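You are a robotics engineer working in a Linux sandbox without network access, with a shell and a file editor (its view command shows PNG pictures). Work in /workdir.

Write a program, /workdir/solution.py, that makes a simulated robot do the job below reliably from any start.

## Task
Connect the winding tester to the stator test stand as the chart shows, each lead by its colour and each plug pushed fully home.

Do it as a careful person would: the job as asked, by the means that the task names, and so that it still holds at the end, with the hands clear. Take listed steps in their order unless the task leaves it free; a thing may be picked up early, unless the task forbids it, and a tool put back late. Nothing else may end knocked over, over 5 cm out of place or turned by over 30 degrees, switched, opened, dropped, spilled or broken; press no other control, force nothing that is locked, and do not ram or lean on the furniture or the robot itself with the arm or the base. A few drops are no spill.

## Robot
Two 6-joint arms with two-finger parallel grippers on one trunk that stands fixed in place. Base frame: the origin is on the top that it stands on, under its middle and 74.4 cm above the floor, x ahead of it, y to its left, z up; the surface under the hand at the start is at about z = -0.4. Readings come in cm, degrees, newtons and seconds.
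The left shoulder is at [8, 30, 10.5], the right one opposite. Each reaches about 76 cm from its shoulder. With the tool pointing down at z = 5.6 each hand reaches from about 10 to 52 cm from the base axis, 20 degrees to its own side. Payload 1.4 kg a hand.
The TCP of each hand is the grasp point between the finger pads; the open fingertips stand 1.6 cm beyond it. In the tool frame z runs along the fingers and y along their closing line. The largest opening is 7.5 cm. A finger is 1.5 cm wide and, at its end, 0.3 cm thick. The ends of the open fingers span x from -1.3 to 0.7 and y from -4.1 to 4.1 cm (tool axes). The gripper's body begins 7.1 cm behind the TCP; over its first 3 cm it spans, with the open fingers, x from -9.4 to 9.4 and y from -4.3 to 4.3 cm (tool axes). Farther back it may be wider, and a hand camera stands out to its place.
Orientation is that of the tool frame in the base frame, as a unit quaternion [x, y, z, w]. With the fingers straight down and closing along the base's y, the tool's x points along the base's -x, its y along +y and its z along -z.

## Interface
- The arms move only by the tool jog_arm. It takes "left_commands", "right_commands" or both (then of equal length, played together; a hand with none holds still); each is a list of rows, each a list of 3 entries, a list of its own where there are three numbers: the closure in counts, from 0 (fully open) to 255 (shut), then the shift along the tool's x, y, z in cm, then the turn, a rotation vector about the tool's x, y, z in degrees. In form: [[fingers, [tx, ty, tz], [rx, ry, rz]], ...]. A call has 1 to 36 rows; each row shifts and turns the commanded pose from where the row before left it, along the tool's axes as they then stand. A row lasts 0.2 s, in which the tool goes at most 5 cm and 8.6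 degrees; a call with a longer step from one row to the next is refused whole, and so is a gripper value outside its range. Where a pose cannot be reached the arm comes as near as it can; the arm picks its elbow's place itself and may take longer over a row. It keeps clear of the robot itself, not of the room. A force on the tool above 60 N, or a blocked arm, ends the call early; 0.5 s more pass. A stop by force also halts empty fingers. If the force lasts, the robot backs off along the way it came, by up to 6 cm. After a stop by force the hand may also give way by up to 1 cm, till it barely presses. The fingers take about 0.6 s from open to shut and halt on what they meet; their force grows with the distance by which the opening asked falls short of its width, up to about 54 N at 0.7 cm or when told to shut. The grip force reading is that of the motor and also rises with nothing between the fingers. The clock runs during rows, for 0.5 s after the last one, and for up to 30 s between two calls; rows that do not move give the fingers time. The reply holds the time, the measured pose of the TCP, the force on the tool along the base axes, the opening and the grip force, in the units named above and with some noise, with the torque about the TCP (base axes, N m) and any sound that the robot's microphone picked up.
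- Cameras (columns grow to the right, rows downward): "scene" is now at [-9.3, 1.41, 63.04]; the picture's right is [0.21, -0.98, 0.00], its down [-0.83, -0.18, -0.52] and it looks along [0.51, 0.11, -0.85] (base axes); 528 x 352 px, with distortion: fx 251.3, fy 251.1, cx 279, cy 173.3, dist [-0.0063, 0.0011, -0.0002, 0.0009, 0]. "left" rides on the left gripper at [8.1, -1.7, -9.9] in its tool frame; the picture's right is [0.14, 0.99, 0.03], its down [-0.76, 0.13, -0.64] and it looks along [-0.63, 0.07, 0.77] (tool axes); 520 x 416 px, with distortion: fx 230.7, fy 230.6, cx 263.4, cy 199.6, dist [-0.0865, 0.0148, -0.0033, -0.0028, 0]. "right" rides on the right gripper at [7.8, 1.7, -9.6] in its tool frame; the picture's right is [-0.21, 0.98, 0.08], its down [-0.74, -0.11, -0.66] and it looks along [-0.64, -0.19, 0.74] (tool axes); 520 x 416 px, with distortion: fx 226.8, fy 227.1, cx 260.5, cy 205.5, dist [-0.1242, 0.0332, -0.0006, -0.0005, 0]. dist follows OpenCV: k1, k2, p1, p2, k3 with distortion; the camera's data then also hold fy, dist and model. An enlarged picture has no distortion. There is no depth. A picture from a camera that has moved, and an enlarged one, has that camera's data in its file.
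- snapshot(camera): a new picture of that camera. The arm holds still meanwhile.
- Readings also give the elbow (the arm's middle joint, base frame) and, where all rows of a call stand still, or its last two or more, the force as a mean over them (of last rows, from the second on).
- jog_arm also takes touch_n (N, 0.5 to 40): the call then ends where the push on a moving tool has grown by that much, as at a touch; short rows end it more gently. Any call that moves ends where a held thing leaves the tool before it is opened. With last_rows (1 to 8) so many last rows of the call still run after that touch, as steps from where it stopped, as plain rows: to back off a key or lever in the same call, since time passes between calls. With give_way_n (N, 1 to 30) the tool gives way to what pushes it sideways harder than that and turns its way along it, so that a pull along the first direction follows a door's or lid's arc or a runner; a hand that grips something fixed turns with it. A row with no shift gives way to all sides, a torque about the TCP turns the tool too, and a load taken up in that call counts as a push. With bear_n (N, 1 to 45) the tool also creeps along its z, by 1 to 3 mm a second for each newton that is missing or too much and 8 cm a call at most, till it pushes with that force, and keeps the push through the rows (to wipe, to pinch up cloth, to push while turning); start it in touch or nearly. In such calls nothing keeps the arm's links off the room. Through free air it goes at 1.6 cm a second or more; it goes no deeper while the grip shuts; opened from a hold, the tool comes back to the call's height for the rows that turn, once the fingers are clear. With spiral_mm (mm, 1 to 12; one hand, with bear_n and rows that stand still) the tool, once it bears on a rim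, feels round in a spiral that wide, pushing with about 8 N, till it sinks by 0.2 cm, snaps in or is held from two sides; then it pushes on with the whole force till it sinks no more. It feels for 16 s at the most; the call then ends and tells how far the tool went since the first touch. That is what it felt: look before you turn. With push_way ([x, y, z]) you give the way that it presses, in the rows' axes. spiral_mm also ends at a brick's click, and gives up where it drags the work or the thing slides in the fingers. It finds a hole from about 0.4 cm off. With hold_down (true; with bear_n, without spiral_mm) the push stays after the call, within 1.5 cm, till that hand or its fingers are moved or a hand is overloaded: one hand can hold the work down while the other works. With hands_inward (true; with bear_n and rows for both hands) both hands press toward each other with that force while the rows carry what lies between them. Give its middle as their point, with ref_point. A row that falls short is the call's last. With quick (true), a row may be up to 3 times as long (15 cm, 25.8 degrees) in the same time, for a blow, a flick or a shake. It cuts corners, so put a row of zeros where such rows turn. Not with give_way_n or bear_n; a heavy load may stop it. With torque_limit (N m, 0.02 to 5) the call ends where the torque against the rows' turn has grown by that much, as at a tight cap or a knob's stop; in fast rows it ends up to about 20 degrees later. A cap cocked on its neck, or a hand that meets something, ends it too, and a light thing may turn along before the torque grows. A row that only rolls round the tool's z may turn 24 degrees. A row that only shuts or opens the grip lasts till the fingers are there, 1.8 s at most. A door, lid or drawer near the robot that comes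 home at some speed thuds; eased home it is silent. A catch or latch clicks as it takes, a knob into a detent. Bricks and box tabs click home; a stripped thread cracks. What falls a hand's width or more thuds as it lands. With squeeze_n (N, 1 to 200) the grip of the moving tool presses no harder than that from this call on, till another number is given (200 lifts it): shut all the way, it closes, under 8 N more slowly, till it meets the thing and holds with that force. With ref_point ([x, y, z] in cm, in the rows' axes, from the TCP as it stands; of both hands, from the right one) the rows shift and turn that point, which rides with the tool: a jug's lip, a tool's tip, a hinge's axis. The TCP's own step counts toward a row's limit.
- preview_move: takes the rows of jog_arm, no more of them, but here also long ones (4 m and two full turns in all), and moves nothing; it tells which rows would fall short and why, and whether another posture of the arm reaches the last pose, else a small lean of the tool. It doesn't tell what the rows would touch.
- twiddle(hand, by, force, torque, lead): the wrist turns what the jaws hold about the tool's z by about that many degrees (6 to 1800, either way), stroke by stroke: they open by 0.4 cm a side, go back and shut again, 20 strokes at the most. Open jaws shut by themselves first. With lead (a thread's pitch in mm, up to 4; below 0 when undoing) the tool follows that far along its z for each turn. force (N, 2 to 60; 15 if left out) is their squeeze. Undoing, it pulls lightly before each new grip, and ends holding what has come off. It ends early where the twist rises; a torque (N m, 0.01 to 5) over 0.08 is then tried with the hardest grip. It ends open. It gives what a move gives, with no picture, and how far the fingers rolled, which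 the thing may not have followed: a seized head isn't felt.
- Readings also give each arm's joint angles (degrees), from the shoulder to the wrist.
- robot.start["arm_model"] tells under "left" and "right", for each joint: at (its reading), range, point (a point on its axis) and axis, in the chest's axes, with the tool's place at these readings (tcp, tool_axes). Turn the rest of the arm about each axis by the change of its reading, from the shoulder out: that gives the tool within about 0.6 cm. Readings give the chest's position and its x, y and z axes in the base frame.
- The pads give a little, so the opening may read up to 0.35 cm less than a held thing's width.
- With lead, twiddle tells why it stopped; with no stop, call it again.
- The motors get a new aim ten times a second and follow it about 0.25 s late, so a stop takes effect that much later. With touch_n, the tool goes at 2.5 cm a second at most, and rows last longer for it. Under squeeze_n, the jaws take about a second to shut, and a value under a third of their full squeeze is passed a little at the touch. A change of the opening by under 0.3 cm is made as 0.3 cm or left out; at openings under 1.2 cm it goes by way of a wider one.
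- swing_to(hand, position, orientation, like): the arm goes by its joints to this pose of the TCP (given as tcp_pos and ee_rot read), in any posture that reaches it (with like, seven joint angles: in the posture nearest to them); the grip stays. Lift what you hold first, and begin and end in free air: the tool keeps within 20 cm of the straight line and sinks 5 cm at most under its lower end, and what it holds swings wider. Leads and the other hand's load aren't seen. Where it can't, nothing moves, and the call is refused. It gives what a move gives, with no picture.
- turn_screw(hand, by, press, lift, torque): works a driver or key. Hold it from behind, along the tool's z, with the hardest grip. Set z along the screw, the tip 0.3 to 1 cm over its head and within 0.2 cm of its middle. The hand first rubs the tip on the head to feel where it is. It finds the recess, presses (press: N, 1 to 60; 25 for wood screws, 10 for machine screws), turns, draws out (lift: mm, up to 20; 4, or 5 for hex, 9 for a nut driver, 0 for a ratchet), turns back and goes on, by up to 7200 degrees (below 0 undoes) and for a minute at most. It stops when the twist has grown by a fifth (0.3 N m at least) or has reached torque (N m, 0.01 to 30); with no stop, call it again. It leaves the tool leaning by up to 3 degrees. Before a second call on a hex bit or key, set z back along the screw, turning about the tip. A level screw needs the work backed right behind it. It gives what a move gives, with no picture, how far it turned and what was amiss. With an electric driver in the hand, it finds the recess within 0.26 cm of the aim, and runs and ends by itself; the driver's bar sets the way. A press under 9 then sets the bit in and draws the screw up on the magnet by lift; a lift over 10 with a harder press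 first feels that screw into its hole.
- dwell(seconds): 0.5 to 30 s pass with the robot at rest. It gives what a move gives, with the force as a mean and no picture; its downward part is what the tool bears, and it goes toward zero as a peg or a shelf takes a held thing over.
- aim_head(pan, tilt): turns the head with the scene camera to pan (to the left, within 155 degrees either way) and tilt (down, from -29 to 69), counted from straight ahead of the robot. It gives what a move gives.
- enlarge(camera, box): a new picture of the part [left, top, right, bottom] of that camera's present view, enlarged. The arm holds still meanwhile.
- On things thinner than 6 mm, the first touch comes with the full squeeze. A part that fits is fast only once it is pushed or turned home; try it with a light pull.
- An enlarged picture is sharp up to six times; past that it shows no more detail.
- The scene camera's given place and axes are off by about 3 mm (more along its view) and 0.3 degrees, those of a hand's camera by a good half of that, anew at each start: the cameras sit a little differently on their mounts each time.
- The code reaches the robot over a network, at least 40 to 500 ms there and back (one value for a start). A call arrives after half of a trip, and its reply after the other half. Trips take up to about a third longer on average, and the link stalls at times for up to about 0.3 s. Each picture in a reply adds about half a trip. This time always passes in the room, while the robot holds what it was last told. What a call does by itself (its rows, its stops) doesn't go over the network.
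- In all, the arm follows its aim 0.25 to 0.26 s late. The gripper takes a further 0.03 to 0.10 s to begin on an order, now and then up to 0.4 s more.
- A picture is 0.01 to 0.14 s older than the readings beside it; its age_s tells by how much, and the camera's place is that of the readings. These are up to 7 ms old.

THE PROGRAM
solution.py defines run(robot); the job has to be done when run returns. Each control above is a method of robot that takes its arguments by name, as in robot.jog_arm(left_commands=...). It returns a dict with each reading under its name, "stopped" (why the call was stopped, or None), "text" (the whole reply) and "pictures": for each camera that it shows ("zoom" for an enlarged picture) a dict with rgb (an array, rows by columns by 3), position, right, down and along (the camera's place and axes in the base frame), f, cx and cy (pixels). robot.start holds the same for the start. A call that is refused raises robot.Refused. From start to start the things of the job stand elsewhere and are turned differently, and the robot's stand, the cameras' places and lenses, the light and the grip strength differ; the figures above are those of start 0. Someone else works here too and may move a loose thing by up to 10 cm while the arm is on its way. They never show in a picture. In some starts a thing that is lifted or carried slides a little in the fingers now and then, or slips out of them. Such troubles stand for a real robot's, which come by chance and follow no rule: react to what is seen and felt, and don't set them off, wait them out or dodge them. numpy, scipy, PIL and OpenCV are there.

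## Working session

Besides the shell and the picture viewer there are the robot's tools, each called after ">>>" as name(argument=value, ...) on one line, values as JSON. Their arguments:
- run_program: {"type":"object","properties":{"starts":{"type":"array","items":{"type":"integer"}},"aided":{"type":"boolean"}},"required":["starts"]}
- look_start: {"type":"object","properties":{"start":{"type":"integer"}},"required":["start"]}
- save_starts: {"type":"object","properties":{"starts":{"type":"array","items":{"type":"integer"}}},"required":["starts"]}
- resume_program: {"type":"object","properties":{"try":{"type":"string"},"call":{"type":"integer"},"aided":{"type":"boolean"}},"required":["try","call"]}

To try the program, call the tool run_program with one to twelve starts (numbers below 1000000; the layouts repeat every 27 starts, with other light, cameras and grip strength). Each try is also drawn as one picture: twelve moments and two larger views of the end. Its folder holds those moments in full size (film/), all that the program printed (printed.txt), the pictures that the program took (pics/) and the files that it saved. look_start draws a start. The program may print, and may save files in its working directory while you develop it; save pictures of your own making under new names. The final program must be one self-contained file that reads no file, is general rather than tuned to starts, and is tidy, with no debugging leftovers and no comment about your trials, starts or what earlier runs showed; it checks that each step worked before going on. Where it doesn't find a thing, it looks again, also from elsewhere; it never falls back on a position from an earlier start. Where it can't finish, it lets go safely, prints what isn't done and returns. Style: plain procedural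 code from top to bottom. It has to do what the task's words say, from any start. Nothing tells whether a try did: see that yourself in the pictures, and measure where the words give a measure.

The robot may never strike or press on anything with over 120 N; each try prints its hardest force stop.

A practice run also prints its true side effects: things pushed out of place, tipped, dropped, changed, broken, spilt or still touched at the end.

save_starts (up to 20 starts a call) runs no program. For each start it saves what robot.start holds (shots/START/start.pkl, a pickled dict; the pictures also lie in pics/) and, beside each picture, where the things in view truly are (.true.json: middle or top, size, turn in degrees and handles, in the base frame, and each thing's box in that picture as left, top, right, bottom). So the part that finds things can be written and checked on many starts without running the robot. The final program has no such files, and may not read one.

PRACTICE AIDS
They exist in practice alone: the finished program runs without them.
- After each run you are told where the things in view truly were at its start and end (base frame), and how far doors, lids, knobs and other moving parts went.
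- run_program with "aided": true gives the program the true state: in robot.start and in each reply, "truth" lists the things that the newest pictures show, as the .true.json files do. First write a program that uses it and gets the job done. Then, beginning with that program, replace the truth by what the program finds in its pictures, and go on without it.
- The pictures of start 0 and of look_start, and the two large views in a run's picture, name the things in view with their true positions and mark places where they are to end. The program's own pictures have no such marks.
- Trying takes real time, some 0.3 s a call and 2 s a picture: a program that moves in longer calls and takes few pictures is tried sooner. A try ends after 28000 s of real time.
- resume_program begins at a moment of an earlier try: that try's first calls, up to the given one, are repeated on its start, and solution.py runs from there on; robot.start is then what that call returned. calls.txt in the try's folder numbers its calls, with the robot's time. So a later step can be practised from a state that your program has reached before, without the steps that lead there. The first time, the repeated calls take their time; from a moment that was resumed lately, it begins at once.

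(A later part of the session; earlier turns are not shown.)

```bash
cd /workdir && cat parts/10_head.py parts/90_job.py
```

```text
"""Connect the winding tester to the stator test stand as the chart shows.

Lengths are in cm and angles in degrees. A pose is a pair (position, 3 x 3 axes).
The sizes of the things are nominal; the scale seen at the sockets multiplies them.
"""
import itertools
import re

import cv2
import numpy as np
from scipy import ndimage
from scipy.optimize import least_squares, linear_sum_assignment
from scipy.spatial.distance import cdist
from scipy.spatial.transform import Rotation

HANDS = ("left", "right")
OTHER = {"left": "right", "right": "left"}
SIDE = {"left": 1.0, "right": -1.0}
COLOURS = ("red", "yellow", "blue", "black", "green")
TINTS = {"red": (1.05, -0.1), "yellow": (0.17, -1.2), "blue": (-0.45, 0.55), "green": (-0.8, -0.55)}
UP = np.array([0.0, 0.0, 1.0])

SOCKET_PITCH = 4.445
SOCKET_HEIGHT = 3.89
DISC_RADIUS = 0.88
DEVICE_WIDTH = 24.0
DEVICE_DEPTH = 13.0
PANEL_HEIGHT = {"tester": 11.2, "stand": 7.4}
STATOR_MIDDLE = np.array([7.95, 0.0, 8.1])
STATOR_RADIUS = 6.5
# The blocks that make up a device: front, rear, width and height. The stand has a panel, a foot, wires and the stator.
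BLOCKS = {"tester": [(0, DEVICE_DEPTH, DEVICE_WIDTH, PANEL_HEIGHT["tester"])],
          "stand": [(0, 2.3, DEVICE_WIDTH, PANEL_HEIGHT["stand"]), (0, DEVICE_DEPTH, DEVICE_WIDTH, 1.5),
                    (1.0, 3.5, 19.0, 10.0), (3.5, DEVICE_DEPTH, 2 * STATOR_RADIUS, STATOR_MIDDLE[2] + STATOR_RADIUS)]}
PLUG_HALF = np.array([1.667, 0.695, 0.695])
PLUG_ROUNDING = 0.3
PIN_LENGTH = 1.76
CABLE_LENGTH = 46.0

FULL_OPENING = 7.5
FINGER_CORNER = np.array([0.5, 0.0, 1.5])
PAD = np.array([-0.2, 0.0, 1.05])
FINGER_RIDGES = np.array([(x, y, -1.0) for x in (0, -1) for y in (-0.33, 0.33)])
FINGER_SLOPE = ((0, 1.33, 3.1, 4.9, 5.64, 6.2, 6.6), (1.13, 2.43, 4.3, 5.93, 6.9, 8.2, 9.9))
FRICTION = np.array([0.35, 0.8, 0.85, 1.0, 0.55, 0.45])
STIFFNESS = np.radians([80.0, 80.0, 80.0, 10.0, 10.0, 10.0])
ARM_DOUBT = np.array([1.0, 1.0, 1.0, 2.5, 2.0, 2.5, 0.5, 0.4, 0.4, 0.15, 0.15, 0.15, 0.7, 0.7, 0.7])
STRAIGHT_ELBOW = 24.0
PARKED = (26.0, 42.0, 25.0)
BENCH_MIDDLE = (28.0, 0.0)
PLUGGING_TILT = 41.0
PLUGGING_PAD = np.array([-0.2, 0.0, 1.02])
PICK_OPENING = 2.6
HOVER = 5.5
MOST_STRAIN = 20.0
SNAG_LAG = 5.0
PULLING_LAG = 16.0
BRACING = 7.0
MOST_STEPS = 45
PUSHES = (4, 6, 8, 10, 12, 14, 16, 18, 20, 22, 24, 26, 28, 30, 32, 34)
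WIGGLE = ((0, 0), (2.5, 0), (-2.5, 0), (0, 0), (0, 1.5), (0, -1.5), (0, 0))
HOLE_SEARCH = ((0, 0), (0, 0), (0, 0), (0, 0.1), (0, -0.1), (0, 0), (0.12, 0), (-0.12, 0), (0, 0.25), (0, -0.25))

HEAD_POSES = ((0, 55), (0, 46), (15, 62), (-15, 62))
MAP_X = (4.0, 64.0)
MAP_Y = (-56.0, 54.0)
MAP_RES = 10.0
PRINT_RES = 20.0
PIXEL_ORIGIN = 0.5


# ---------------------------------------------------------------- geometry

def unit(v):
    return np.asarray(v, float) / np.linalg.norm(v, axis=-1, keepdims=True)


def turn(vector):
    return Rotation.from_rotvec(np.radians(vector)).as_matrix()


def turn_vector(axes):
    return np.degrees(Rotation.from_matrix(axes).as_rotvec())


def heading(direction):
    return np.degrees(np.arctan2(direction[1], direction[0]))


def wrap(angle):
    return (angle + 180.0) % 360.0 - 180.0


def chain(outer, inner):
    return outer[0] + outer[1] @ inner[0], outer[1] @ inner[1]


def invert(pose):
    return -pose[1].T @ pose[0], pose[1].T


def place(pose, points):
    return pose[0] + np.asarray(points, float) @ pose[1].T


def nudge(pose, change):
    """The pose shifted along and turned about its own axes."""
    return chain(pose, (np.asarray(change[:3], float), turn(change[3:])))


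def gap(pose, goal):
    """Shift and turn, in the outer axes, that lead from the pose to the goal."""
    return np.r_[goal[0] - pose[0], turn_vector(goal[1] @ pose[1].T)]


# ---------------------------------------------------------------- pictures

def as_view(picture):
    axes = np.array([picture["right"], picture["down"], picture["along"]], float).T
    return {"image": np.asarray(picture["rgb"], np.float32),
            "pose": (np.array(picture["position"], float), Rotation.from_matrix(axes).as_matrix()),
            "f": np.array([picture["f"], picture.get("fy", picture["f"])], float),
            "centre": np.array([picture["cx"], picture["cy"]], float) - PIXEL_ORIGIN,
            "dist": picture.get("dist")}


def project(view, points):
    local = (np.asarray(points, float) - view["pose"][0]) @ view["pose"][1]
    depth = np.maximum(local[..., 2], 1e-3)
    x, y = np.clip(local[..., 0] / depth, -50, 50), np.clip(local[..., 1] / depth, -50, 50)
    if view["dist"] is not None:
        k1, k2, p1, p2, k3 = view["dist"]
        r2 = np.minimum(x * x + y * y, 3.0)
        radial = 1 + r2 * (k1 + r2 * (k2 + r2 * k3))
        x, y = (x * radial + 2 * p1 * x * y + p2 * (r2 + 2 * x * x),
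                y * radial + p1 * (r2 + 2 * y * y) + 2 * p2 * x * y)
    return np.stack([x, y], -1) * view["f"] + view["centre"]


def resample(view, points):
    """The picture's colours at a grid of points, and how far inside the picture each lies."""
    pixels = project(view, points).astype(np.float32)
    rows, columns = view["image"].shape[:2]
    inside = np.minimum(pixels, [columns - 1, rows - 1] - pixels).min(-1)
    pixels = np.clip(pixels, -2, max(rows, columns) + 2)
    image = cv2.remap(view["image"], pixels, None, cv2.INTER_CUBIC, borderMode=cv2.BORDER_REPLICATE)
    return np.clip(image, 0, 255), inside


def sample(image, pixels):
    """Bilinear samples at an array of (column, row) pairs."""
    pixels = np.asarray(pixels, np.float32)
    flat = pixels.reshape(-1, pixels.shape[-2], 2)
    values = cv2.remap(image, flat, None, cv2.INTER_LINEAR, borderMode=cv2.BORDER_REPLICATE)
    return values.reshape(pixels.shape[:-1] + image.shape[2:])


def blur(image, sigma):
    return cv2.GaussianBlur(image, (0, 0), sigma)


def map_points(height):
    x, y = np.meshgrid(np.arange(MAP_X[1], MAP_X[0], -1 / MAP_RES),
                       np.arange(MAP_Y[1], MAP_Y[0], -1 / MAP_RES), indexing="ij")
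    return np.stack([x, y, np.full_like(x, height)], -1)


def map_pixels(points):
    points = np.asarray(points, float)
    return np.stack([MAP_Y[1] - points[..., 1], MAP_X[1] - points[..., 0]], -1) * MAP_RES


def table_map(views, height):
    """The pictures laid together on a level plane, as if seen from above."""
    points = map_points(height)
    image = np.zeros(points.shape, np.float32)
    best = np.full(points.shape[:2], -1e9)
    for view in views:
        part, inside = resample(view, points)
        image[inside > best] = part[inside > best]
        best = np.maximum(best, inside)
    return image, best > 0


def peak_offset(before, at, after):
    """Where the parabola through three samples peaks, counted from the middle one."""
    return np.clip(0.5 * (after - before) / np.maximum(2 * at - before - after, 1e-9), -1, 1)


def circle(count):
    angles = np.arange(count) * 2 * np.pi / count
    return np.stack([np.cos(angles), np.sin(angles)], -1)


# ---------------------------------------------------------------- the job

def standing_out(cell, device, colour, view):
    """How far a plug stands out of its socket in a view of the panel, or None if it isn't there."""
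    home = socket_places(device)[device["sockets"][colour]] - [PLUG_HALF[0] * cell["scale"], 0, 0], np.eye(3)
    pose, quality = max((fit_plug(cell, view, colour, shifted(home, [-out, 0, 0]), [0.4, 0.03, 0.01, 8, 0.5, 0.5], 0.2,
                                  front=0.3) for out in (0.0, 0.5, 1.0)), key=lambda fit: fit[1])
    note("seat", device["kind"], colour, device["plugged"][colour], home[0][0] - pose[0][0], quality)  #DBG
    return home[0][0] - pose[0][0] if quality > 0.12 else None


def look_round(cell):
    """With the hands out of the way, sees where the devices and the leads now are and which plugs are still home."""
    for hand in HANDS:
        park(cell, hand)
    views = [follow_device(cell, device) for device in cell["devices"].values()]
    map_leads(cell)
    for device, view in zip(cell["devices"].values(), views):
        for colour, home in list(device["plugged"].items()) if view else ():
            out, count = standing_out(cell, device, colour, view), len(open_devices(cell, colour))
            if out is not None:
                device["plugged"][colour] = home and out < 0.38
            elif not home or len(loose_plugs(cell, colour, count + 1)) > count:
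                del device["plugged"][colour]
            if home and not device["plugged"].get(colour): note("!! CAME OUT", colour, device["kind"], out)  #DBG


def open_devices(cell, colour):
    """The devices that still lack this lead, from left to right."""
    return sorted((device for device in cell["devices"].values() if colour not in device["plugged"]),
                  key=lambda device: -device["pose"][0][1])


def unfinished(cell, colour):
    return [device for device in cell["devices"].values() if not device["plugged"].get(colour)]


def next_lead(cell, setbacks, layings):
    """The lead to go on with: a begun one first, then the one nearest to the devices."""
    def rank(colour):
        count = len(open_devices(cell, colour))
        ahead = [max(place(invert(device["pose"]), pose[0])[0] for device in cell["devices"].values()) + pose[0][0]
                 for _, pose in likely_plugs(cell, colour)[:count]]
        return setbacks[colour] // 3, count, not layings[colour], -max(ahead, default=0)

    return min((colour for colour in COLOURS if unfinished(cell, colour) and setbacks[colour] < 9),
               key=rank, default=None)


def plan_end(cell, device, colour, plug):
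    """Merit, picking hand, grip and plugging hand for one end of a lead. The grip is None for the plugging grip."""
    plugger = plugging_hand(cell, device, colour)
    if ready_to_plug(cell, plugger, colour, plug):
        return np.inf, plugger, None, plugger
    return *(choose_grip(cell, plugger, colour, plug) or (-np.inf, None, None)), plugger


def advance_lead(cell, colour, layings):
    """Plugs one end of a lead in, or lays it ready for that. False if neither came off."""
    for device in unfinished(cell, colour):
        if colour in device["plugged"]:
            return press_again(cell, plugging_hand(cell, device, colour), device, colour)
    devices = open_devices(cell, colour)
    plugs = sorted(seek_plugs(cell, colour, len(devices)), key=lambda plug: -plug[0][1])
    if len(plugs) < len(devices):
        devices = [min(devices, key=lambda device: abs(device["pose"][0][1] - plug[0][1])) for plug in plugs]
    plans = [(*plan_end(cell, device, colour, plug), device, plug) for device, plug in zip(devices, plugs)]
    _, hand, grip, plugger, device, plug = max(plans, key=lambda plan: plan[0], default=[None] * 6)
    if not hand:
        note("!! no way", colour, len(plugs))  #DBG
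        tug_lead(cell, colour)
        return False
    note("== PLUG", colour, device["kind"], hand, plugger, "direct" if not grip else "flip" if grip[1][1, 1] < 0 else "fwd")  #DBG
    done = False
    plug = take(cell, hand, colour, plug, grip or plugging_grip(cell))
    if plug:
        slip_out(cell, hand, colour, plug)
    if plug and lift(cell, hand):
        spots = free_spots(cell, colour, plug)
        spring = np.sign(heading(plug[1][:, 0])) * min(20 + 12 * layings[colour], 50)
        spot = (grip and hand == plugger and grip[1][1, 1] > 0
                and choose_spot(cell, hand, spots, hand, [grip_pose(cell, hand_axes(0, PLUGGING_TILT + 5))], 0))
        if grip and not spot:
            layings[colour] += 1
            done = lay_ready(cell, hand, spots, plugger, spring) and layings[colour] < 3
        elif not grip or set_down(cell, hand, spot) and tip_back(cell, hand, colour) and lift(cell, hand):
            layings[colour] = 0
            done = plug_in(cell, hand, device, colour)
            if cell[hand]["held"] and holds_plug(cell, hand):
                lay_ready(cell, hand, spots, plugger, spring)
    let_go(cell, hand)
    return done


def learn_work_place(cell):
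    """Finds the devices, reads the chart and learns where the hands truly are. Tells what is amiss, or None."""
    if not survey_devices(cell):
        return "the tester and the test stand were not both found"
    if not read_chart(cell):
        return "the chart could not be read"
    for hand in HANDS:
        cell[hand]["sightings"] = []
        placed = calibrate(cell, hand) or calibrate(cell, hand)
        park(cell, hand)
        if not placed:
            return f"the {hand} hand's camera did not find the panels"
    return None


def free_leads(cell):
    """Draws out any lead that a device stands on. True if there was one, so that the device now stands otherwise."""
    for count in range(4):
        look_round(cell)
        pinned = pinned_lead(cell)
        if not pinned or count == 3:
            return count > 0
        pull_free(cell, *pinned)


def connect_leads(cell):
    """Goes from lead to lead, with a look round after each step, till all are home or none can be helped."""
    setbacks, layings = dict.fromkeys(COLOURS, 0), dict.fromkeys(COLOURS, 0)
    look_round(cell)
    for _ in range(MOST_STEPS):
        colour = next_lead(cell, setbacks, layings)
        if checkpoint(cell) or sum(setbacks.values()) > 8: break  #DBG
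        if not colour:
            break
        if not advance_lead(cell, colour, layings):
            note("SETBACK", colour)  #DBG
            setbacks[colour] += 1
            if setbacks[colour] % 3 == 0 and open_devices(cell, colour):
                look_round(cell)
                tug_lead(cell, colour)
        elif not layings[colour]:
            for hand in HANDS:
                cell[hand]["tried"] = []
        look_round(cell)


def run(robot):
    cell = {"robot": robot, "reply": robot.start, "table": -0.55, "devices": {}, "snaps": 0,
            "lenses": {camera: as_view(picture) for camera, picture in robot.start["pictures"].items()}}
    for hand in HANDS:
        cell[hand] = new_arm(robot.start, hand)
    for hand in HANDS:
        park(cell, hand)
    amiss = learn_work_place(cell) or free_leads(cell) and learn_work_place(cell)
    if amiss:
        print(f"Not done: no lead is connected, because {amiss}.")
        return
    connect_leads(cell)
    for colour in COLOURS:
        for device in unfinished(cell, colour):
            print(f"Not done: the {colour} lead is not home in the {device['kind']}.")
```

```bash
cd /workdir && cat parts/40_arms.py; cat dev/prelude.py
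```

```text
# ---------------------------------------------------------------- the arms
# Each arm has the maker's model, in which rows are commanded, and a fitted one,
# which tells where the hand truly is among the things that the head camera has seen.

def read_pose(reply, hand):
    return np.array(reply[f"{hand}_tcp_pos"], float), Rotation.from_quat(reply[f"{hand}_ee_rot"]).as_matrix()


def new_arm(start, hand):
    given = start["arm_model"][hand]
    chest = np.array(start["chest position"], float), np.array(start["chest axes"], float).T
    moving = np.linalg.norm(given["axis"], axis=1) > 0.5
    tool = np.array(given["tcp"], float), Rotation.from_matrix(np.transpose(given["tool_axes"])).as_matrix()
    model = {"at": np.array(given["at"])[moving], "range": np.array(given["range"])[moving],
             "points": place(chest, given["point"])[moving],
             "axes": unit(np.array(given["axis"])[moving] @ chest[1].T), "tool": chain(chest, tool)}
    model["range"][2, 0] = STRAIGHT_ELBOW
    return {"model": model, "fitted": model, "moving": moving, "sightings": [],
            "mount": chain(invert(read_pose(start, hand)), as_view(start["pictures"][hand])["pose"]),
            "aim": model["at"], "lead": np.outer([-1, 1], FRICTION), "gauged": False,
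            "opening": FULL_OPENING, "held": None, "most_lag": SNAG_LAG, "tried": []}


def link_frames(model, joints):
    """For rows of joint angles: the tool's poses, and each joint's places and axes."""
    joints = np.atleast_2d(joints)
    position, axes = np.zeros((len(joints), 3)), np.eye(3)
    anchors, hinges = [], []
    for axis, point, angles in zip(model["axes"], model["points"], (joints - model["at"]).T):
        anchors.append(position + axes @ point)
        axes = axes @ turn(np.outer(angles, axis))
        hinges.append(axes @ axis)
        position = anchors[-1] - axes @ point
    return chain((position, axes), model["tool"]), np.array(anchors), np.array(hinges)


def forward(model, joints):
    """For rows of joint angles: the tool's positions, its axes, and their change with each joint."""
    (position, axes), anchors, hinges = link_frames(model, joints)
    shifts = np.radians(np.cross(hinges, position - anchors))
    return position, axes, np.concatenate([shifts, hinges], -1).transpose(1, 2, 0)


def pose_at(model, joints):
    position, axes, _ = forward(model, joints)
    return position[0], axes[0]


def solve(model, poses):
    """Joint angles for a list of tool poses, and how many degrees each keeps from the joints' limits."""
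    positions, axes = np.array([pose[0] for pose in poses]), np.array([pose[1] for pose in poses])
    joints = np.tile(model["at"], (len(poses), 1))
    low, high = model["range"].T
    for _ in range(30):
        position, turned, rates = forward(model, joints)
        error = np.c_[positions - position, turn_vector(axes @ turned.transpose(0, 2, 1))]
        if np.abs(error).max() < 1e-3:
            break
        back = rates.transpose(0, 2, 1)
        step = np.linalg.solve(back @ rates + 1e-4 * np.eye(6), back @ error[..., None])[..., 0]
        joints = joints + step / np.maximum(np.abs(step).max(1, keepdims=True) / 20, 1)
        joints = np.c_[np.clip(joints, low, high)[:, :5], wrap(joints[:, 5])]
    room = np.minimum(joints - low, high - joints).min(1)
    return joints, np.where(np.abs(error).max(1) < 0.05, room, -90.0)


def read_joints(cell, hand):
    """The joint readings, sharpened by the finer reading of the tool's position."""
    arm = cell[hand]
    joints = np.array(cell["reply"][f"{hand}_joint angles"], float)[arm["moving"]]
    position, _, rates = forward(arm["model"], joints)
    return joints + np.linalg.pinv(rates[0, :3]) @ (read_pose(cell["reply"], hand)[0] - position[0])


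def tool_pose(cell, hand):
    return pose_at(cell[hand]["fitted"], read_joints(cell, hand))


def hand_axes(yaw, tilt, lean=0.0):
    """Fingers down, their sloping side facing yaw, their tips swung forward by tilt and leftward by lean."""
    return turn([0, 0, yaw]) @ turn([lean, 0, 0]) @ turn([0, 180 - tilt, 0])


def add_sighting(cell, hand, camera):
    """Refits the arm's model to one more sighting of where its camera truly is."""
    arm = cell[hand]
    arm["sightings"].append((read_joints(cell, hand), chain(camera, invert(arm["mount"]))))
    joints, tools = zip(*arm["sightings"])

    def fitted(errors):
        model, shift = arm["model"], errors[6:9]
        return {**model, "at": model["at"] - errors[:6], "points": model["points"] + shift,
                "tool": nudge((model["tool"][0] + shift, model["tool"][1]), errors[9:])}

    def misfit(errors):
        position, axes, _ = forward(fitted(errors), joints)
        shifts = np.array([tool[0] for tool in tools]) - position
        turns = turn_vector(np.array([tool[1] for tool in tools]) @ axes.transpose(0, 2, 1))
        return np.r_[np.arcsinh(np.r_[shifts / 0.15, turns / 0.4]).ravel(), errors / ARM_DOUBT]

    fit = least_squares(misfit, np.zeros(15))
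    note("arm fit", hand, fit.x, fit.cost)  #DBG
    arm["fitted"] = fitted(fit.x)


def rows_through(arm, aims):
    poses = list(zip(*forward(arm["model"], [arm["aim"], *aims])[:2]))
    closure = round(255 * (1 - arm["opening"] / FULL_OPENING))
    steps = [chain(invert(before), after) for before, after in zip(poses, poses[1:])]
    return [[closure, shift.round(6).tolist(), turn_vector(axes).round(6).tolist()] for shift, axes in steps]


def jog(cell, hand, aims, **options):
    """Gives the arm these aims, one a row. False if the robot refused, stopped it or let it fall short."""
    arm = cell[hand]
    for first in range(0, len(aims), 36):
        part = aims[first:first + 36]
        try:
            reply = cell["reply"] = cell["robot"].jog_arm(**{f"{hand}_commands": rows_through(arm, part)}, **options)
        except cell["robot"].Refused:
            note("!! REFUSED")  #DBG
            return False
        cell["snaps"] += "snap" in str(reply.get("heard"))
        for l in [l for l in reply["text"].splitlines() if not l.startswith(("left_", "right_", "chest", "head", "time", "stops so")) and "allow a turn" not in l and "so far" not in l]: note("SAYS", l)  #DBG
        short = re.search(r"out of reach.*?row (\d+)", reply["text"])
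        if reply["stopped"]:
            note("STOPPED", hand, reply["stopped"])  #DBG
            for each in HANDS:
                cell[each].update(aim=read_joints(cell, each), gauged=False)
            return False
        if short:
            arm.update(aim=np.mean([arm["aim"], *part][int(short[1]) - 1:int(short[1]) + 1], axis=0), gauged=False)
            return False
        arm["aim"] = part[-1]
    note("    drive", hand[0], len(aims), "q", read_joints(cell, hand).round(), "lead", aims[-1] - read_joints(cell, hand), "tcp", reply[hand + "_tcp_pos"], "F", reply[hand + "_contact_force"], "w", reply[hand + "_width"])  #DBG
    return True


def paced(arm, path, pace):
    """Aims, pace cm apart, that lead from the present one through these joint angles."""
    aims = []
    for first, last in zip([arm["aim"], *path], path):
        position, axes, _ = forward(arm["model"], np.linspace(first, last, 60))
        turns = np.linalg.norm(turn_vector(axes[1:] @ axes[:-1].transpose(0, 2, 1)), axis=1)
        cost = np.r_[0, np.cumsum(np.maximum(np.linalg.norm(np.diff(position, axis=0), axis=1) / pace,
                                             turns / min(7.5, 3 * pace)) + 1e-9)]
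        marks = np.linspace(0, cost[-1], int(np.ceil(cost[-1])) + 1)[1:]
        aims.extend(first + np.outer(np.interp(marks, cost, np.linspace(0, 1, 60)), last - first))
    return aims


def drive(cell, hand, path, pace=3.0, rest=0):
    """Leads the arm's aim through these joint angles and rests some rows. False if the robot stopped it."""
    aims = [cell[hand]["aim"], *paced(cell[hand], path, pace)]
    return jog(cell, hand, aims[1:] + aims[-1:] * rest)


def carry(cell, hand, path, pace):
    """Like drive, in short stages. Where the lead holds the hand back, the hand gives way and stops."""
    arm = cell[hand]
    aims = [arm["aim"], *paced(arm, path, pace)]
    stage = max(round(4.5 / pace), 2)
    for first in range(1, len(aims), stage):
        if not jog(cell, hand, aims[first:first + stage]):
            return False
        if np.abs(arm["aim"] - read_joints(cell, hand)).max() > arm["most_lag"]:
            note("!! SNAG", (arm["aim"] - read_joints(cell, hand)).round())  #DBG
            jog(cell, hand, aims[max(first - stage - 1, 0):first + stage][::-1])
            return False
    return True


def set_fingers(cell, hand, opening):
    """Opens or shuts the fingers and tells the width that they come to."""
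    cell[hand]["opening"] = opening
    drive(cell, hand, [], rest=4)
    return cell["reply"][f"{hand}_width"]


def leads(arm, ways):
    """How far the aim has to run ahead of each joint that is to turn this way (-1, 0 or 1)."""
    return arm["lead"].mean(0) + ways * (arm["lead"][1] - arm["lead"][0]) / 2


def strain(arm, joints, point, force):
    """How far the aim has to lie beyond the joints for a point of the tool to bear on something with this force."""
    _, axes, rates = forward(arm["fitted"], joints)
    beyond = rates[0].T @ np.r_[np.degrees(force), np.cross(axes[0] @ point, force)] / 100 / STIFFNESS
    return beyond / max(np.abs(beyond).max() / MOST_STRAIN, 1)


def relax(cell, hand, share=1.0, pace=2.0):
    """Brings the arm's aim back to where the arm is, or by a share of the way there."""
    arm = cell[hand]
    return drive(cell, hand, [arm["aim"] + share * (read_joints(cell, hand) + leads(arm, 0) - arm["aim"])], pace, rest=1)


def move(cell, hand, path, pace=3.0):
    """Like drive, but makes up for the joints' friction."""
    corners = np.array([read_joints(cell, hand), *path])
    ways = np.clip(np.diff(corners, axis=0) / 0.3, -1, 1)
    aims = corners + leads(cell[hand], 0.85 * np.r_[ways[:1], ways])
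    return carry(cell, hand, aims, pace) if cell[hand]["held"] else drive(cell, hand, aims, pace, rest=2)


def settle(cell, hand, goal, within, free):
    """Creeps up on these joint angles till no joint leaves the tool off by more than within cm.

    What is left over in free air tells the joints' friction in this posture."""
    arm = cell[hand]
    levers = np.maximum(np.linalg.norm(forward(arm["model"], goal)[2][0, :3], axis=0), 0.1)
    for _ in range(2):
        before = read_joints(cell, hand)
        ways = np.sign(goal - before) * (np.abs(goal - before) * levers > within)
        if not ways.any():
            break
        aim = np.where(ways, goal, before) + leads(arm, ways)
        if not drive(cell, hand, [before + leads(arm, 0), aim], rest=3):
            break
        ahead = aim - read_joints(cell, hand)
        note("  settle", hand, goal - before, "->", goal - read_joints(cell, hand), "lead", ahead)  #DBG
        for row, way in enumerate((-1, 1)):
            learnt = np.clip(ahead, way * FRICTION - 1.0, way * FRICTION + 1.0)
            arm["lead"][row] += np.where(free & (ways == way), 0.8 * (learnt - arm["lead"][row]), 0)


def gauge(cell, hand):
    """Rocks all joints in free air to learn their friction and where the robot's aim lies."""
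    arm = cell[hand]
    middle, rock = arm["aim"], 4.0 * np.array([1, 1, -1, 1, 1, 1])
    behind = []
    for way in (1, -1):
        if not drive(cell, hand, [middle - way * rock / 2, middle + way * rock], pace=1.0, rest=3):
            return
        behind.append(arm["aim"] - read_joints(cell, hand))
    arm.update(aim=arm["aim"] - np.mean(behind, axis=0), gauged=True,
               lead=np.outer([-1, 1], np.abs(behind[0] - behind[1]) / 2))
    note("gauge", hand, np.mean(behind, axis=0), arm["lead"][1])  #DBG


# ---------------------------------------------------------------- keeping clear

def hand_cloud(arm, opening):
    """Points on the fingers, the gripper's body, its motor and its camera, in the tool's frame."""
    points = []
    for up in np.arange(0, 6.7, 1.1):
        ahead = np.interp(up, *FINGER_SLOPE)
        points += [(FINGER_CORNER[0] - along, side * (opening / 2 + 0.3 + 0.33 * up), FINGER_CORNER[2] - up)
                   for along in (0, ahead / 2, ahead) for side in (-1, 1)]
    points += itertools.product((-9.4, -6, -3, 0), (-4.6, 0, 4.6), (-5.5, -9.5))
    points += [(3.3 * x - 4.4, 3.3 * y, z) for x, y in circle(6) for z in (-14, -20)]
    points += list(place(arm["mount"], list(itertools.product((-1.6, 1.6), (-1.6, 1.6), (0, -2.6)))))
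    return np.array(points, float)


def on_device(device, points):
    """Where points lie that are given in nominal sizes, from the middle of the panel's lower edge."""
    return place(device["pose"], (np.asarray(points) - SOCKET_HEIGHT * UP) * device["scale"])


def device_boxes(device):
    """Boxes (pose, low corner, high corner) that hold a device and the plugs in it."""
    boxes = [([front, -width / 2, 0], [rear, width / 2, top]) for front, rear, width, top in BLOCKS[device["kind"]]]
    for colour in device["plugged"]:
        socket = np.array([0, (2 - device["sockets"][colour]) * SOCKET_PITCH, SOCKET_HEIGHT])
        boxes.append((socket - PLUG_HALF * [2, 1, 1], socket + PLUG_HALF * [0, 1, 1]))
    return [(device["pose"], *((np.array(box) - SOCKET_HEIGHT * UP) * device["scale"])) for box in boxes]


def box_distance(box, points):
    local = place(invert(box[0]), points)
    beyond = np.maximum(box[1] - local, local - box[2])
    return np.linalg.norm(np.maximum(beyond, 0), axis=-1) + np.minimum(beyond.max(-1), 0)


def room_at(cell, points):
    """How far points are from the devices, the trunk and the arms' feet."""
    distances = [box_distance(box, points) for device in cell["devices"].values() for box in device_boxes(device)]
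    distances.append(np.linalg.norm(points[..., :2], axis=-1) - 7.0)
    for hand in HANDS:
        foot = cell[hand]["model"]["points"][0]
        distances.append(np.maximum(np.linalg.norm((points - foot)[..., :2], axis=-1) - 6.5, points[..., 2] - 16))
    return np.min(distances, axis=0)


def arm_cloud(arm, joints, opening):
    """For rows of joint angles, balls (centres and radii) that stand for the links, the hand and its plug."""
    (position, axes), anchors, _ = link_frames(arm["fitted"], joints)
    cloud = hand_cloud(arm, opening)
    if arm["held"]:
        cloud = np.r_[cloud, place(arm["held"], [[PLUG_HALF[0] + PIN_LENGTH, 0, 0]])]
    links = np.concatenate([np.linspace(anchors[2], anchors[3], 8), anchors[4:]]).transpose(1, 0, 2)
    return (np.concatenate([position[:, None] + cloud @ axes.transpose(0, 2, 1), links], axis=1),
            np.r_[np.zeros(len(cloud)), np.linspace(6.5, 4.0, 8), 4.0, 4.0])


def clearance(cell, hand, joints, opening):
    """For rows of joint angles, how near the arm and its plug come to anything but the bench."""
    other = cell[OTHER[hand]]
    centres, radii = arm_cloud(cell[hand], joints, opening)
    beside = arm_cloud(other, read_joints(cell, OTHER[hand]), other["opening"])
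    return np.minimum((room_at(cell, centres) - radii).min(1), cloud_gap((centres, radii), beside))


def cloud_gap(moving, standing):
    """For each posture of one arm, how near it comes to the other, allowing for the space between the balls."""
    return np.array([(cdist(centres, standing[0][0]) - moving[1][:, None] - standing[1]).min() - 2.0
                     for centres in moving[0]])


def shifted(pose, shift):
    return pose[0] + shift, pose[1]


def travel(cell, hand, goal, pace=3.5):
    """Takes the tool to a pose, on the lowest way that keeps clear. False if it didn't get there."""
    arm = cell[hand]
    here, now = tool_pose(cell, hand), read_joints(cell, hand)
    best = -np.inf, None
    for rise, back in ((0, 0), (3, 0), (2, 4), (7, 0), (6, 7), (12, 0), (12, 7), (18, 0)):
        top = min(here[0][2], goal[0][2]) + rise
        vias = [shifted(pose, [-back, 0, max(top - pose[0][2], 0)]) for pose in (here, goal)] if rise else []
        path, room = solve(arm["fitted"], vias + [goal])
        if room[-1] < 0:
            return False
        path[room < 0] = np.clip(path[room < 0], *(arm["model"]["range"] + [3, -3]).T)
        fine = np.concatenate([np.linspace(first, last, 25) for first, last in zip([now, *path], path)])
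        clear = clearance(cell, hand, fine, arm["opening"])
        heights = forward(arm["fitted"], fine)[0][:, 2]
        spare = min(clear.min() - min(2.5, clear[0], clear[-1]),
                    heights.min() - min(cell["table"] + 6, heights[0], heights[-1])) - 0.7 * (room.min() < 0)
        if spare > best[0]:
            best = spare, path
        if spare > -0.3:
            break
    note("  travel", hand, best[0], rise, room.min(), goal[0])  #DBG
    return best[0] > -2.0 and move(cell, hand, best[1], pace)


def glide(cell, hand, goal, pace=1.5, within=None):
    """Takes the tool to a pose in a straight line. False if it didn't get there."""
    here = tool_pose(cell, hand)
    change = gap(here, goal)
    count = int(max(np.linalg.norm(change[:3]) / 5, np.linalg.norm(change[3:]) / 10)) + 1
    path, room = solve(cell[hand]["fitted"], [(here[0] + share * change[:3], turn(share * change[3:]) @ here[1])
                                              for share in np.arange(1, count + 1) / count])
    if room.min() < 0 or not move(cell, hand, path, pace):
        return False
    if within:
        settle(cell, hand, path[-1], within, goal[0][2] > cell["table"] + 3)
    return True


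def park(cell, hand):
    """Takes a hand up and out of the head camera's view of the work."""
    goal = np.array(PARKED) * [1, SIDE[hand], 1], hand_axes(30 * SIDE[hand], 35)
    if np.linalg.norm(tool_pose(cell, hand)[0] - goal[0]) > 5:
        travel(cell, hand, goal, 4.5)
    if not cell[hand]["gauged"]:
        gauge(cell, hand)




import pickle as _pk, time as _tm, traceback as _tb
np.set_printoptions(precision=2,suppress=True,linewidth=250)
STAT={'calls':0,'pics':0}; _KEPT=[]; _ST={'t':0.0,'truth':{}}
def _fmt(a): return f'{a:.2f}' if isinstance(a,(float,np.floating)) else str(a)
def note(*a):
    _ST['f'].write(f"[{STAT['calls']} {_ST['t']:.0f}s] "+' '.join(_fmt(x) for x in a)+'\n'); _ST['f'].flush()
def _slim(x):
    if isinstance(x,dict): return {k:_slim(v) for k,v in x.items() if k!='image'}
    return x
def keep(kind,**k): _KEPT.append(dict(_slim(k),kind=kind,call=STAT['calls']))
class _Proxy:
    def __init__(s,r): s._r=r; s.start=r.start; s.Refused=r.Refused
    def __getattr__(s,n):
        def f(**k):
            STAT['calls']+=1
            o=getattr(s._r,n)(**k); _ST['t']=o.get('time_s',_ST['t'])
            STAT['pics']+=bool(o.get('pictures'))
            T=o.get('truth')
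            if T and o.get('pictures'): _ST['truth']=T['things'] if isinstance(T,dict) else T
            return o
        return f

_run=run
def run(robot):
    _ST['f']=open('log.txt','w'); t=_tm.time()
    try: _run(_Proxy(robot))
    except Exception: note(_tb.format_exc()); print(_tb.format_exc()[-600:])
    note('END real',_tm.time()-t,'cpu',_tm.process_time())
    _pk.dump(_KEPT,open('kept.pkl','wb'))
MAXR=[99]
def checkpoint(cell):
    STAT['round']=STAT.get('round',0)+1
    note('#### ROUND',STAT['round'],{k:d['plugged'] for k,d in cell['devices'].items()})
    _pk.dump({k:v for k,v in cell.items() if k not in('robot','maps')},open(f"cell_{STAT['calls']}.pkl",'wb'))
    return STAT['round']>MAXR[0]
def keep_map(image): cv2.imwrite(f"map_{STAT['calls']:04d}.jpg",image[...,::-1].astype(np.uint8))
def amend(**k): _KEPT[-1].update(k)
ONLY=[]; FIRST=[]
```

```bash
cd /workdir && cat parts/30_plugs.py parts/80_freeing.py
```

```text
# ---------------------------------------------------------------- the plugs
# A plug's frame lies in the middle of its body: x toward the pin, z up.

def lying_height(cell):
    return cell["table"] + PLUG_HALF[2] * cell["scale"]


def level(pose):
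    return pose[0], turn([0, 0, heading(pose[1][:, 0])])


def upright(pose):
    """Like level, but a plug that clearly slopes keeps its slope."""
    slope = -np.degrees(np.arcsin(pose[1][2, 0]))
    return nudge(level(pose), [0, 0, 0, 0, slope * (abs(slope) > 5), 0])


def tints(image):
    """Red over green, blue over green and brightness, all as logarithms."""
    red, green, blue = np.moveaxis(np.log(np.asarray(image, np.float32) + 8), -1, 0)
    return np.stack([red - green, blue - green, np.maximum(red, np.maximum(green, blue))], -1)


def tinged(tint, colour, least):
    """From 0 to 1, how clearly each tint is that colour's, with more than the least share of its strength."""
    wanted = np.array(TINTS[colour], np.float32)
    share = tint[..., :2] @ wanted / (wanted @ wanted)
    aligned = share * np.linalg.norm(wanted) / (np.linalg.norm(tint[..., :2], axis=-1) + 1e-6)
    return np.clip((share - least) / 0.25, 0, 1) * np.clip((aligned - 0.8) / 0.08, 0, 1)


def likeness(image, colour):
    """From 0 to 1, how much each pixel looks like a lead of that colour."""
    tint = tints(image)
    if colour != "black":
        return tinged(tint, colour, 0.45)
    darker = np.percentile(tint[..., 2], 75) - tint[..., 2]
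    return np.clip((darker - 0.45) / 0.3, 0, 1) * np.clip((0.45 - np.linalg.norm(tint[..., :2], axis=-1)) / 0.2, 0, 1)


def plug_stencil(yaw, res):
    """Weights that answer to a plug seen from above: body and tail on, all round it off."""
    x, y = np.mgrid[4.4:-4.41:-1 / res, 4.4:-4.41:-1 / res]
    along, across, _ = np.moveaxis(np.stack([x, y, 0 * x], -1) @ turn([0, 0, yaw]), -1, 0)
    across = np.abs(across)
    parts = [(1.0, (np.abs(along) < 1.4) & (across < 0.55)),
             (-0.7, (np.abs(along) < 1.8) & (np.abs(across - 1.45) < 0.25)),
             (-0.6, (np.abs(along - 2.75) < 0.45) & (across < 0.7)),
             (-0.4, (np.abs(along + 3.1) < 0.5) & (np.abs(across - 1.0) < 0.35)),
             (0.3, (np.abs(along + 2.9) < 0.7) & (across < 0.17))]
    return sum(weight * part / part.sum() for weight, part in parts).astype(np.float32)


def plug_candidates(shown, height):
    """Likely poses of plugs in a map of one colour, the best first."""
    small = blur(shown, 1.0)[::2, ::2]
    yaws = np.arange(0, 360, 10)
    scores = np.array([cv2.filter2D(small, -1, plug_stencil(yaw, MAP_RES / 2)) for yaw in yaws])
    best = scores.max(0)
    peaks = np.argwhere((best == ndimage.maximum_filter(best, 11)) & (best > 0.55))
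    peaks = sorted(map(tuple, peaks), key=lambda peak: -best[peak])
    points = map_points(height)[::2, ::2]
    return [(best[peak], (points[peak], turn([0, 0, yaws[scores[:, peak[0], peak[1]].argmax()]])))
            for peak in peaks]


def plug_cloud(scale):
    """Points on the rounded corners of a plug's body."""
    ways = [way for way in itertools.product((0, 0.3, 0.62, 1), repeat=3) if max(way) == 1]
    corner = PLUG_HALF - PLUG_ROUNDING + PLUG_ROUNDING * unit(ways)
    return scale * np.concatenate([corner * signs for signs in itertools.product((-1, 1), repeat=3)])


def outline(view, pose, cloud):
    """Points of a convex body that lie on its outline in the picture, and the outward normals there."""
    pixels = project(view, place(pose, cloud))
    hull = cv2.convexHull(pixels.astype(np.float32), returnPoints=False).ravel()
    hull = np.r_[hull, hull[0]]
    sides = np.diff(pixels[hull], axis=0)
    along = np.r_[0, np.cumsum(np.linalg.norm(sides, axis=1))]
    spots = (np.arange(96) + 0.5) / 96 * along[-1]
    points = np.stack([np.interp(spots, along, values) for values in cloud[hull].T], -1)
    return points, unit(sides[np.searchsorted(along, spots) - 1][:, ::-1] * [1, -1])


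def fill(view, points):
    """The pixels that the hull of these points covers."""
    mask = np.zeros(view["image"].shape[:2], np.float32)
    return cv2.fillConvexPoly(mask, cv2.convexHull(project(view, points).round().astype(np.int32)), 1.0)


def find_edges(view, shown, pixels, normals, reach, width):
    """Where the colour ends along each normal, and how clearly."""
    steps = np.arange(-reach - width, reach + width, 0.5)
    spots = pixels[:, None] + normals[:, None] * steps[:, None]
    window = np.r_[np.ones(round(2 * width)), 0, -np.ones(round(2 * width))] / round(2 * width)
    drop = ndimage.correlate1d(sample(shown, spots), window, axis=1)
    slope = np.linalg.norm(ndimage.gaussian_filter1d(sample(view["image"], spots), 1.6, axis=1, order=1), axis=-1)
    score = np.clip(drop, 0, 1) ** 2 * np.sqrt(slope) * np.clip(1.2 - 0.5 * np.abs(steps) / reach, 0, 1)
    best = np.clip((score * (np.abs(steps) <= reach)).argmax(1), 3, len(steps) - 4)
    each = np.arange(len(pixels))
    best += np.argmax([slope[each, best + k] for k in range(-2, 3)], axis=0) - 2
    return steps[best] + 0.5 * peak_offset(*(slope[each, best + k] for k in (-1, 0, 1))), drop[each, best]


def edge_likeness(view, colour, per_cm, rim, pale):
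    """Like likeness, for close views.

    With pale, a face also counts that is only faintly tinged against the rim round the plug; without, only a vivid one.
    Black is told from its soft shadow by being darker than what lies next to it."""
    tint = tints(blur(view["image"], max(1.0, 0.02 * per_cm)))
    if colour == "black":
        grey = np.clip((0.5 - np.linalg.norm(tint[..., :2], axis=-1)) / 0.2, 0, 1)
        return 0.5 + 0.5 * np.minimum(np.tanh((blur(tint[..., 2], 0.15 * per_cm) - tint[..., 2]) / 0.08), grey)
    shown = tinged(tint, colour, 0.45)
    lead, ground = tint[shown > 0.5], tint[(rim > 0) & (shown < 0.5)]
    if pale and len(ground):
        return 0.4 * shown + 0.6 * tinged(tint - np.median(ground, axis=0), colour, 0.1)
    if not pale and len(lead):
        vivid = np.percentile(np.linalg.norm(lead[:, :2], axis=1), 80) / np.linalg.norm(TINTS[colour])
        return tinged(tint, colour, max(0.45, float(vivid) / 2))
    return shown


def fit_plug(cell, view, colour, guess, doubt, search, first_turn=(0, 0, 0), front=np.inf):
    """The plug's pose from its outline, and the share of the outline that fits.

    doubt tells how far the guess may be off along and about its own axes;
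    the plug is sought up to search cm from it. The outline counts up to x = front.
    Seen from behind, the long faces mirror the room, so that only the rear face counts."""
    cloud = whole = plug_cloud(cell["scale"])
    if unit(guess[0] - view["pose"][0]) @ guess[1][:, 0] > 0.945:
        cloud = whole[whole[:, 0] < 0]
    per_cm = view["f"][0] / ((guess[0] - view["pose"][0]) @ view["pose"][1][:, 2])
    change = np.r_[0.0, 0.0, 0.0, first_turn]
    body, hull, around = (fill(view, place(nudge(guess, change), points))
                          for points in (cloud, whole, whole + 0.3 * np.sign(whole)))
    if per_cm < 0 or body.sum() < (0.8 * per_cm) ** 2:
        return guess, 0.0
    rim = around - hull
    shown = edge_likeness(view, colour, per_cm, rim, cloud is whole)
    if colour == "black":
        soft = blur(body, 0.1 * per_cm)
        body, rim = body * (1 - soft), soft * (1 - body)
    left, top, wide, high = cv2.boundingRect(around.astype(np.uint8))
    stencil = (body / body.sum() - 0.7 * rim / max(rim.sum(), 1))[top:top + high, left:left + wide]
    far = round(search * per_cm)
    area = np.pad(shown, far)[top:top + high + 2 * far, left:left + wide + 2 * far]
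    away = np.hypot(*np.mgrid[-far:far + 1, -far:far + 1]) / far
    shift = np.array(cv2.minMaxLoc(cv2.matchTemplate(area, stencil, cv2.TM_CCORR) - 0.1 * away ** 2)[3]) - far
    for reach in (None, 0.35, 0.2, 0.12, 0.08):
        points, normals = outline(view, nudge(guess, change), cloud)
        pixels = project(view, place(nudge(guess, change), points))
        if reach is None:
            offsets, clear, noise = normals @ shift, np.ones(len(points)), 0.3
        else:
            offsets, clear = find_edges(view, shown, pixels, normals, max(reach * per_cm, 2), max(0.1 * per_cm, 2))
            noise = max(reach / 4, 0.5 / per_cm)
        weight = np.clip((clear - 0.12) / 0.25, 0, 1) * (points[:, 0] < front)

        def errors(change):
            moved = project(view, place(nudge(guess, change), points)) - pixels
            return ((moved * normals).sum(1) - offsets) / per_cm / noise

        def misfit(change):
            error = errors(change)
            return np.r_[0.5 * weight * np.sign(error) * np.sqrt(np.log1p(error ** 2)), change / doubt]

        change = least_squares(misfit, change, x_scale=[0.1, 0.1, 0.1, 3, 3, 3], max_nfev=15).x
    keep("fit", view=view, colour=colour, guess=guess, doubt=doubt, search=search, scale=cell["scale"], pose=nudge(guess, change), edges=pixels + normals * offsets[:, None], weight=weight)  #DBG
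    return nudge(guess, change), np.mean(weight * (np.abs(errors(change)) < 2))


def fit_pitch(cell, view, pose, doubt):
    """Tips a plug that is seen from behind about its rear face, till its top ends where the picture shows; or None."""
    pitches = np.arange(-9, 9.01, 0.1)
    rear = np.array([(PLUG_ROUNDING - PLUG_HALF[0]) * cell["scale"], 0, 0])
    poses = [chain(nudge(pose, [*rear, 0, -pitch, 0]), (-rear, np.eye(3))) for pitch in pitches]
    edge = np.outer(np.linspace(-0.3, 0.3, 25), [0, 1, 0]) + PLUG_HALF[2] * cell["scale"] * UP
    pixels = project(view, [place(each, edge - rear) for each in poses])
    start = project(view, place(pose, edge + rear))
    beyond = (pixels - start)[:, 0] @ unit(pixels[-1, 0] - pixels[0, 0]) > 0.3 * np.linalg.norm(start[-1] - start[0])
    slope = np.linalg.norm(np.median(ndimage.gaussian_filter1d(
        np.log(sample(view["image"], pixels) + 20), 2.0, axis=0, order=1), axis=1), axis=1) * beyond
    earlier = np.maximum.accumulate(np.r_[np.zeros(8), slope[:-8]])
    score = slope / (earlier + 0.004) * np.exp(-0.5 * (pitches / doubt) ** 2)
    best = (score * (slope == ndimage.maximum_filter1d(slope, 9))).argmax()
    note("pitch", pitches[best], score[best], slope[best] * 100)  #DBG
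    amend(pose=poses[best] if score[best] > 1.0 else pose)  #DBG
    return poses[best] if score[best] > 1.0 else None


# ---------------------------------------------------------------- leads that are caught

def silhouette(cell, device):
    """The part of the map that a device covers, as the head camera sees it."""
    eye = cell["lenses"]["scene"]["pose"][0]
    covered = np.zeros(cell["maps"]["black"].shape, np.uint8)
    for pose, low, high in device_boxes(device):
        rays = place(pose, list(itertools.product(*zip(low, high)))) - eye
        corners = map_pixels(eye + rays * (lying_height(cell) - eye[2]) / rays[:, 2:])
        cv2.fillConvexPoly(covered, cv2.convexHull(corners.round().astype(np.int32)), 1)
    return covered > 0


def pinned_lead(cell):
    """The colour of a lead that runs in under a device and comes out elsewhere, and that device; or None."""
    devices = list(cell["devices"].values())
    distances = [ndimage.distance_transform_edt(~silhouette(cell, device)) / MAP_RES for device in devices]
    for colour, (device, away) in itertools.product(sorted(COLOURS, key="black".__eq__), zip(devices, distances)):
        depth = place(invert(device["pose"]), map_points(0))[..., 0]
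        shown = lead_patches(cell, colour) & (depth < 0.9 * DEVICE_DEPTH) & ((np.min(distances, axis=0) > 0.3) | (depth < 0.2))
        pieces, _ = ndimage.label(ndimage.binary_dilation(shown, iterations=6))
        ends = [piece for piece in np.unique(pieces[shown & (away < 2.0)]) if away[pieces == piece].max() > 3.5]
        holding = {pieces[tuple(map_pixels(pose[0])[::-1].astype(int))] for _, pose in likely_plugs(cell, colour)[:2]}
        if len(ends) > 1 and len(holding) > 1:
            return colour, device
    return None


def brace(cell, hand, device):
    """Leans shut fingers lightly on the top of a device's panel. False if the hand doesn't get there."""
    arm, ahead = cell[hand], device["pose"][1][:, 0]
    nose = FINGER_CORNER - [FINGER_SLOPE[1][0], 0, 0]
    spots = [(0, SIDE[hand] * aside, PANEL_HEIGHT[device["kind"]] - 1.3) for aside in (0, 2.2, 6.6)]
    tools = [(point - axes @ nose, axes) for point in on_device(device, spots)
             for axes in (hand_axes(heading(ahead) - SIDE[hand] * 20, tilt) for tilt in (52, 64))]
    joints, room = solve(arm["fitted"], tools)
    tool, joints = tools[np.argmax(room > 6)], joints[np.argmax(room > 6)]
    load = strain(arm, joints, nose, BRACING * ahead) + leads(arm, np.sign(inward_rates(arm, joints, device["pose"])))
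    arm["opening"] = 0.0
    note("brace", room)  #DBG
    return (room.max() > 6 and travel(cell, hand, shifted(tool, 1.5 * UP - 3 * ahead))
            and glide(cell, hand, shifted(tool, -ahead), 1.0, within=0.15) and drive(cell, hand, [joints + load], 0.4))


def pull_free(cell, colour, device):
    """Draws a lead out from under the front of a device, while the other hand keeps the device from following."""
    plugs = sorted(loose_plugs(cell, colour, 2), key=lambda plug: -place(invert(device["pose"]), plug[0])[0])
    for plug, far_plug in zip(plugs, plugs[::-1]):
        local = place(invert(device["pose"]), plug[0])
        option = choose_grip(cell, HANDS[int(local[1] < 0)], colour, plug)
        if not option:
            continue
        _, hand, grip = option
        note("== FREE", colour, hand)  #DBG
        braced = False
        if take(cell, hand, colour, plug, grip):
            positions, axes, cost = free_spots(cell, colour, plug)
            short = np.linalg.norm(plug[0] - far_plug[0]) + 3 - np.linalg.norm(positions - far_plug[0], axis=1)
            behind = place(invert(device["pose"]), positions)[:, 0] + 13
            spots = positions, axes, cost + 0.5 * np.maximum(short, 0) + np.maximum(behind, 0)
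            spot = choose_spot(cell, hand, spots, hand, [grip], 0)
            braced = spot and brace(cell, OTHER[hand], device)
            note("!! braced", braced)  #DBG
            cell[hand]["most_lag"] = PULLING_LAG
            out = device["pose"][1] @ [min(-5 - local[0], 0), np.sign(local[1]), 1.5]
            if spot and glide(cell, hand, shifted(tool_pose(cell, hand), out)):
                set_down(cell, hand, spot)
            cell[hand]["most_lag"] = SNAG_LAG
            relax(cell, hand)
            snapshot(cell, "scene")  #DBG
        let_go(cell, hand)
        if braced:
            relax(cell, OTHER[hand], pace=0.4)
            glide(cell, OTHER[hand], shifted(tool_pose(cell, OTHER[hand]), -5 * device["pose"][1][:, 0]))
        return


def tug_lead(cell, colour):
    """Takes a lead by its cable, near a loose end, and draws that end toward the middle of the bench."""
    shown = lead_patches(cell, colour)
    covered = ndimage.binary_opening(shown, np.ones((9, 9)))
    for device in cell["devices"].values():
        covered |= silhouette(cell, device)
    points = map_points(lying_height(cell))[shown & ~ndimage.binary_dilation(covered, iterations=40)][::8]
    poses = [(point, turn([0, 0, heading(np.linalg.svd(points[apart < 1.5] - point)[2][0]) + flip]))
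             for point, apart in zip(points[::3], cdist(points[::3], points)) for flip in (0, 180)]
    if not poses:
        return
    points, middle = np.array([pose[0] for pose in poses]), np.array([*BENCH_MIDDLE, lying_height(cell)])
    ends = [pose[0] for _, pose in likely_plugs(cell, colour)[:1]]
    merits = 2 * np.minimum(sample(room_on_bench(cell, colour), map_pixels(points)), 2.0)
    merits += 0.15 * (-cdist(points, ends)[:, 0] if ends else cdist(points, [middle])[:, 0])
    for device in cell["devices"].values():
        if colour in device["plugged"]:
            merits -= np.maximum(20 - cdist(points, [socket_pose(device, colour, device["pose"])[0]])[:, 0], 0)
    tools = [shifted(chain(pose, grip_pose(cell, hand_axes(0, 0))), -0.75 * UP) for pose in poses]
    merits = [merits - 3 * times_tried(cell, hand, tools) + 10 * (ease(cell, hand, tools) > 0.6) for hand in HANDS]
    side, best = np.unravel_index(np.argmax(merits), np.shape(merits))
    hand, tool = HANDS[side], tools[best]
    note("== TUG", colour, hand, tool[0].round())  #DBG
    cell[hand]["tried"].append(tool)
    cell[hand]["opening"] = PICK_OPENING + 0.6
    if travel(cell, hand, raised(tool, HOVER)) and glide(cell, hand, tool, 0.7, within=0.2):
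        if 0.1 < set_fingers(cell, hand, 0.0) < 0.7 and glide(cell, hand, raised(tool, 3.0)):
            way = middle - points[best]
            path, room = solve(cell[hand]["fitted"], [shifted(tool, 3 * UP + step * unit(way)) for step in (3, 6, 9)])
            carry(cell, hand, path[room > 0], 1.5)
            glide(cell, hand, shifted(tool_pose(cell, hand), -2 * UP))
        note("!! tugged", cell["reply"][hand + "_width"])  #DBG
    let_go(cell, hand)
```

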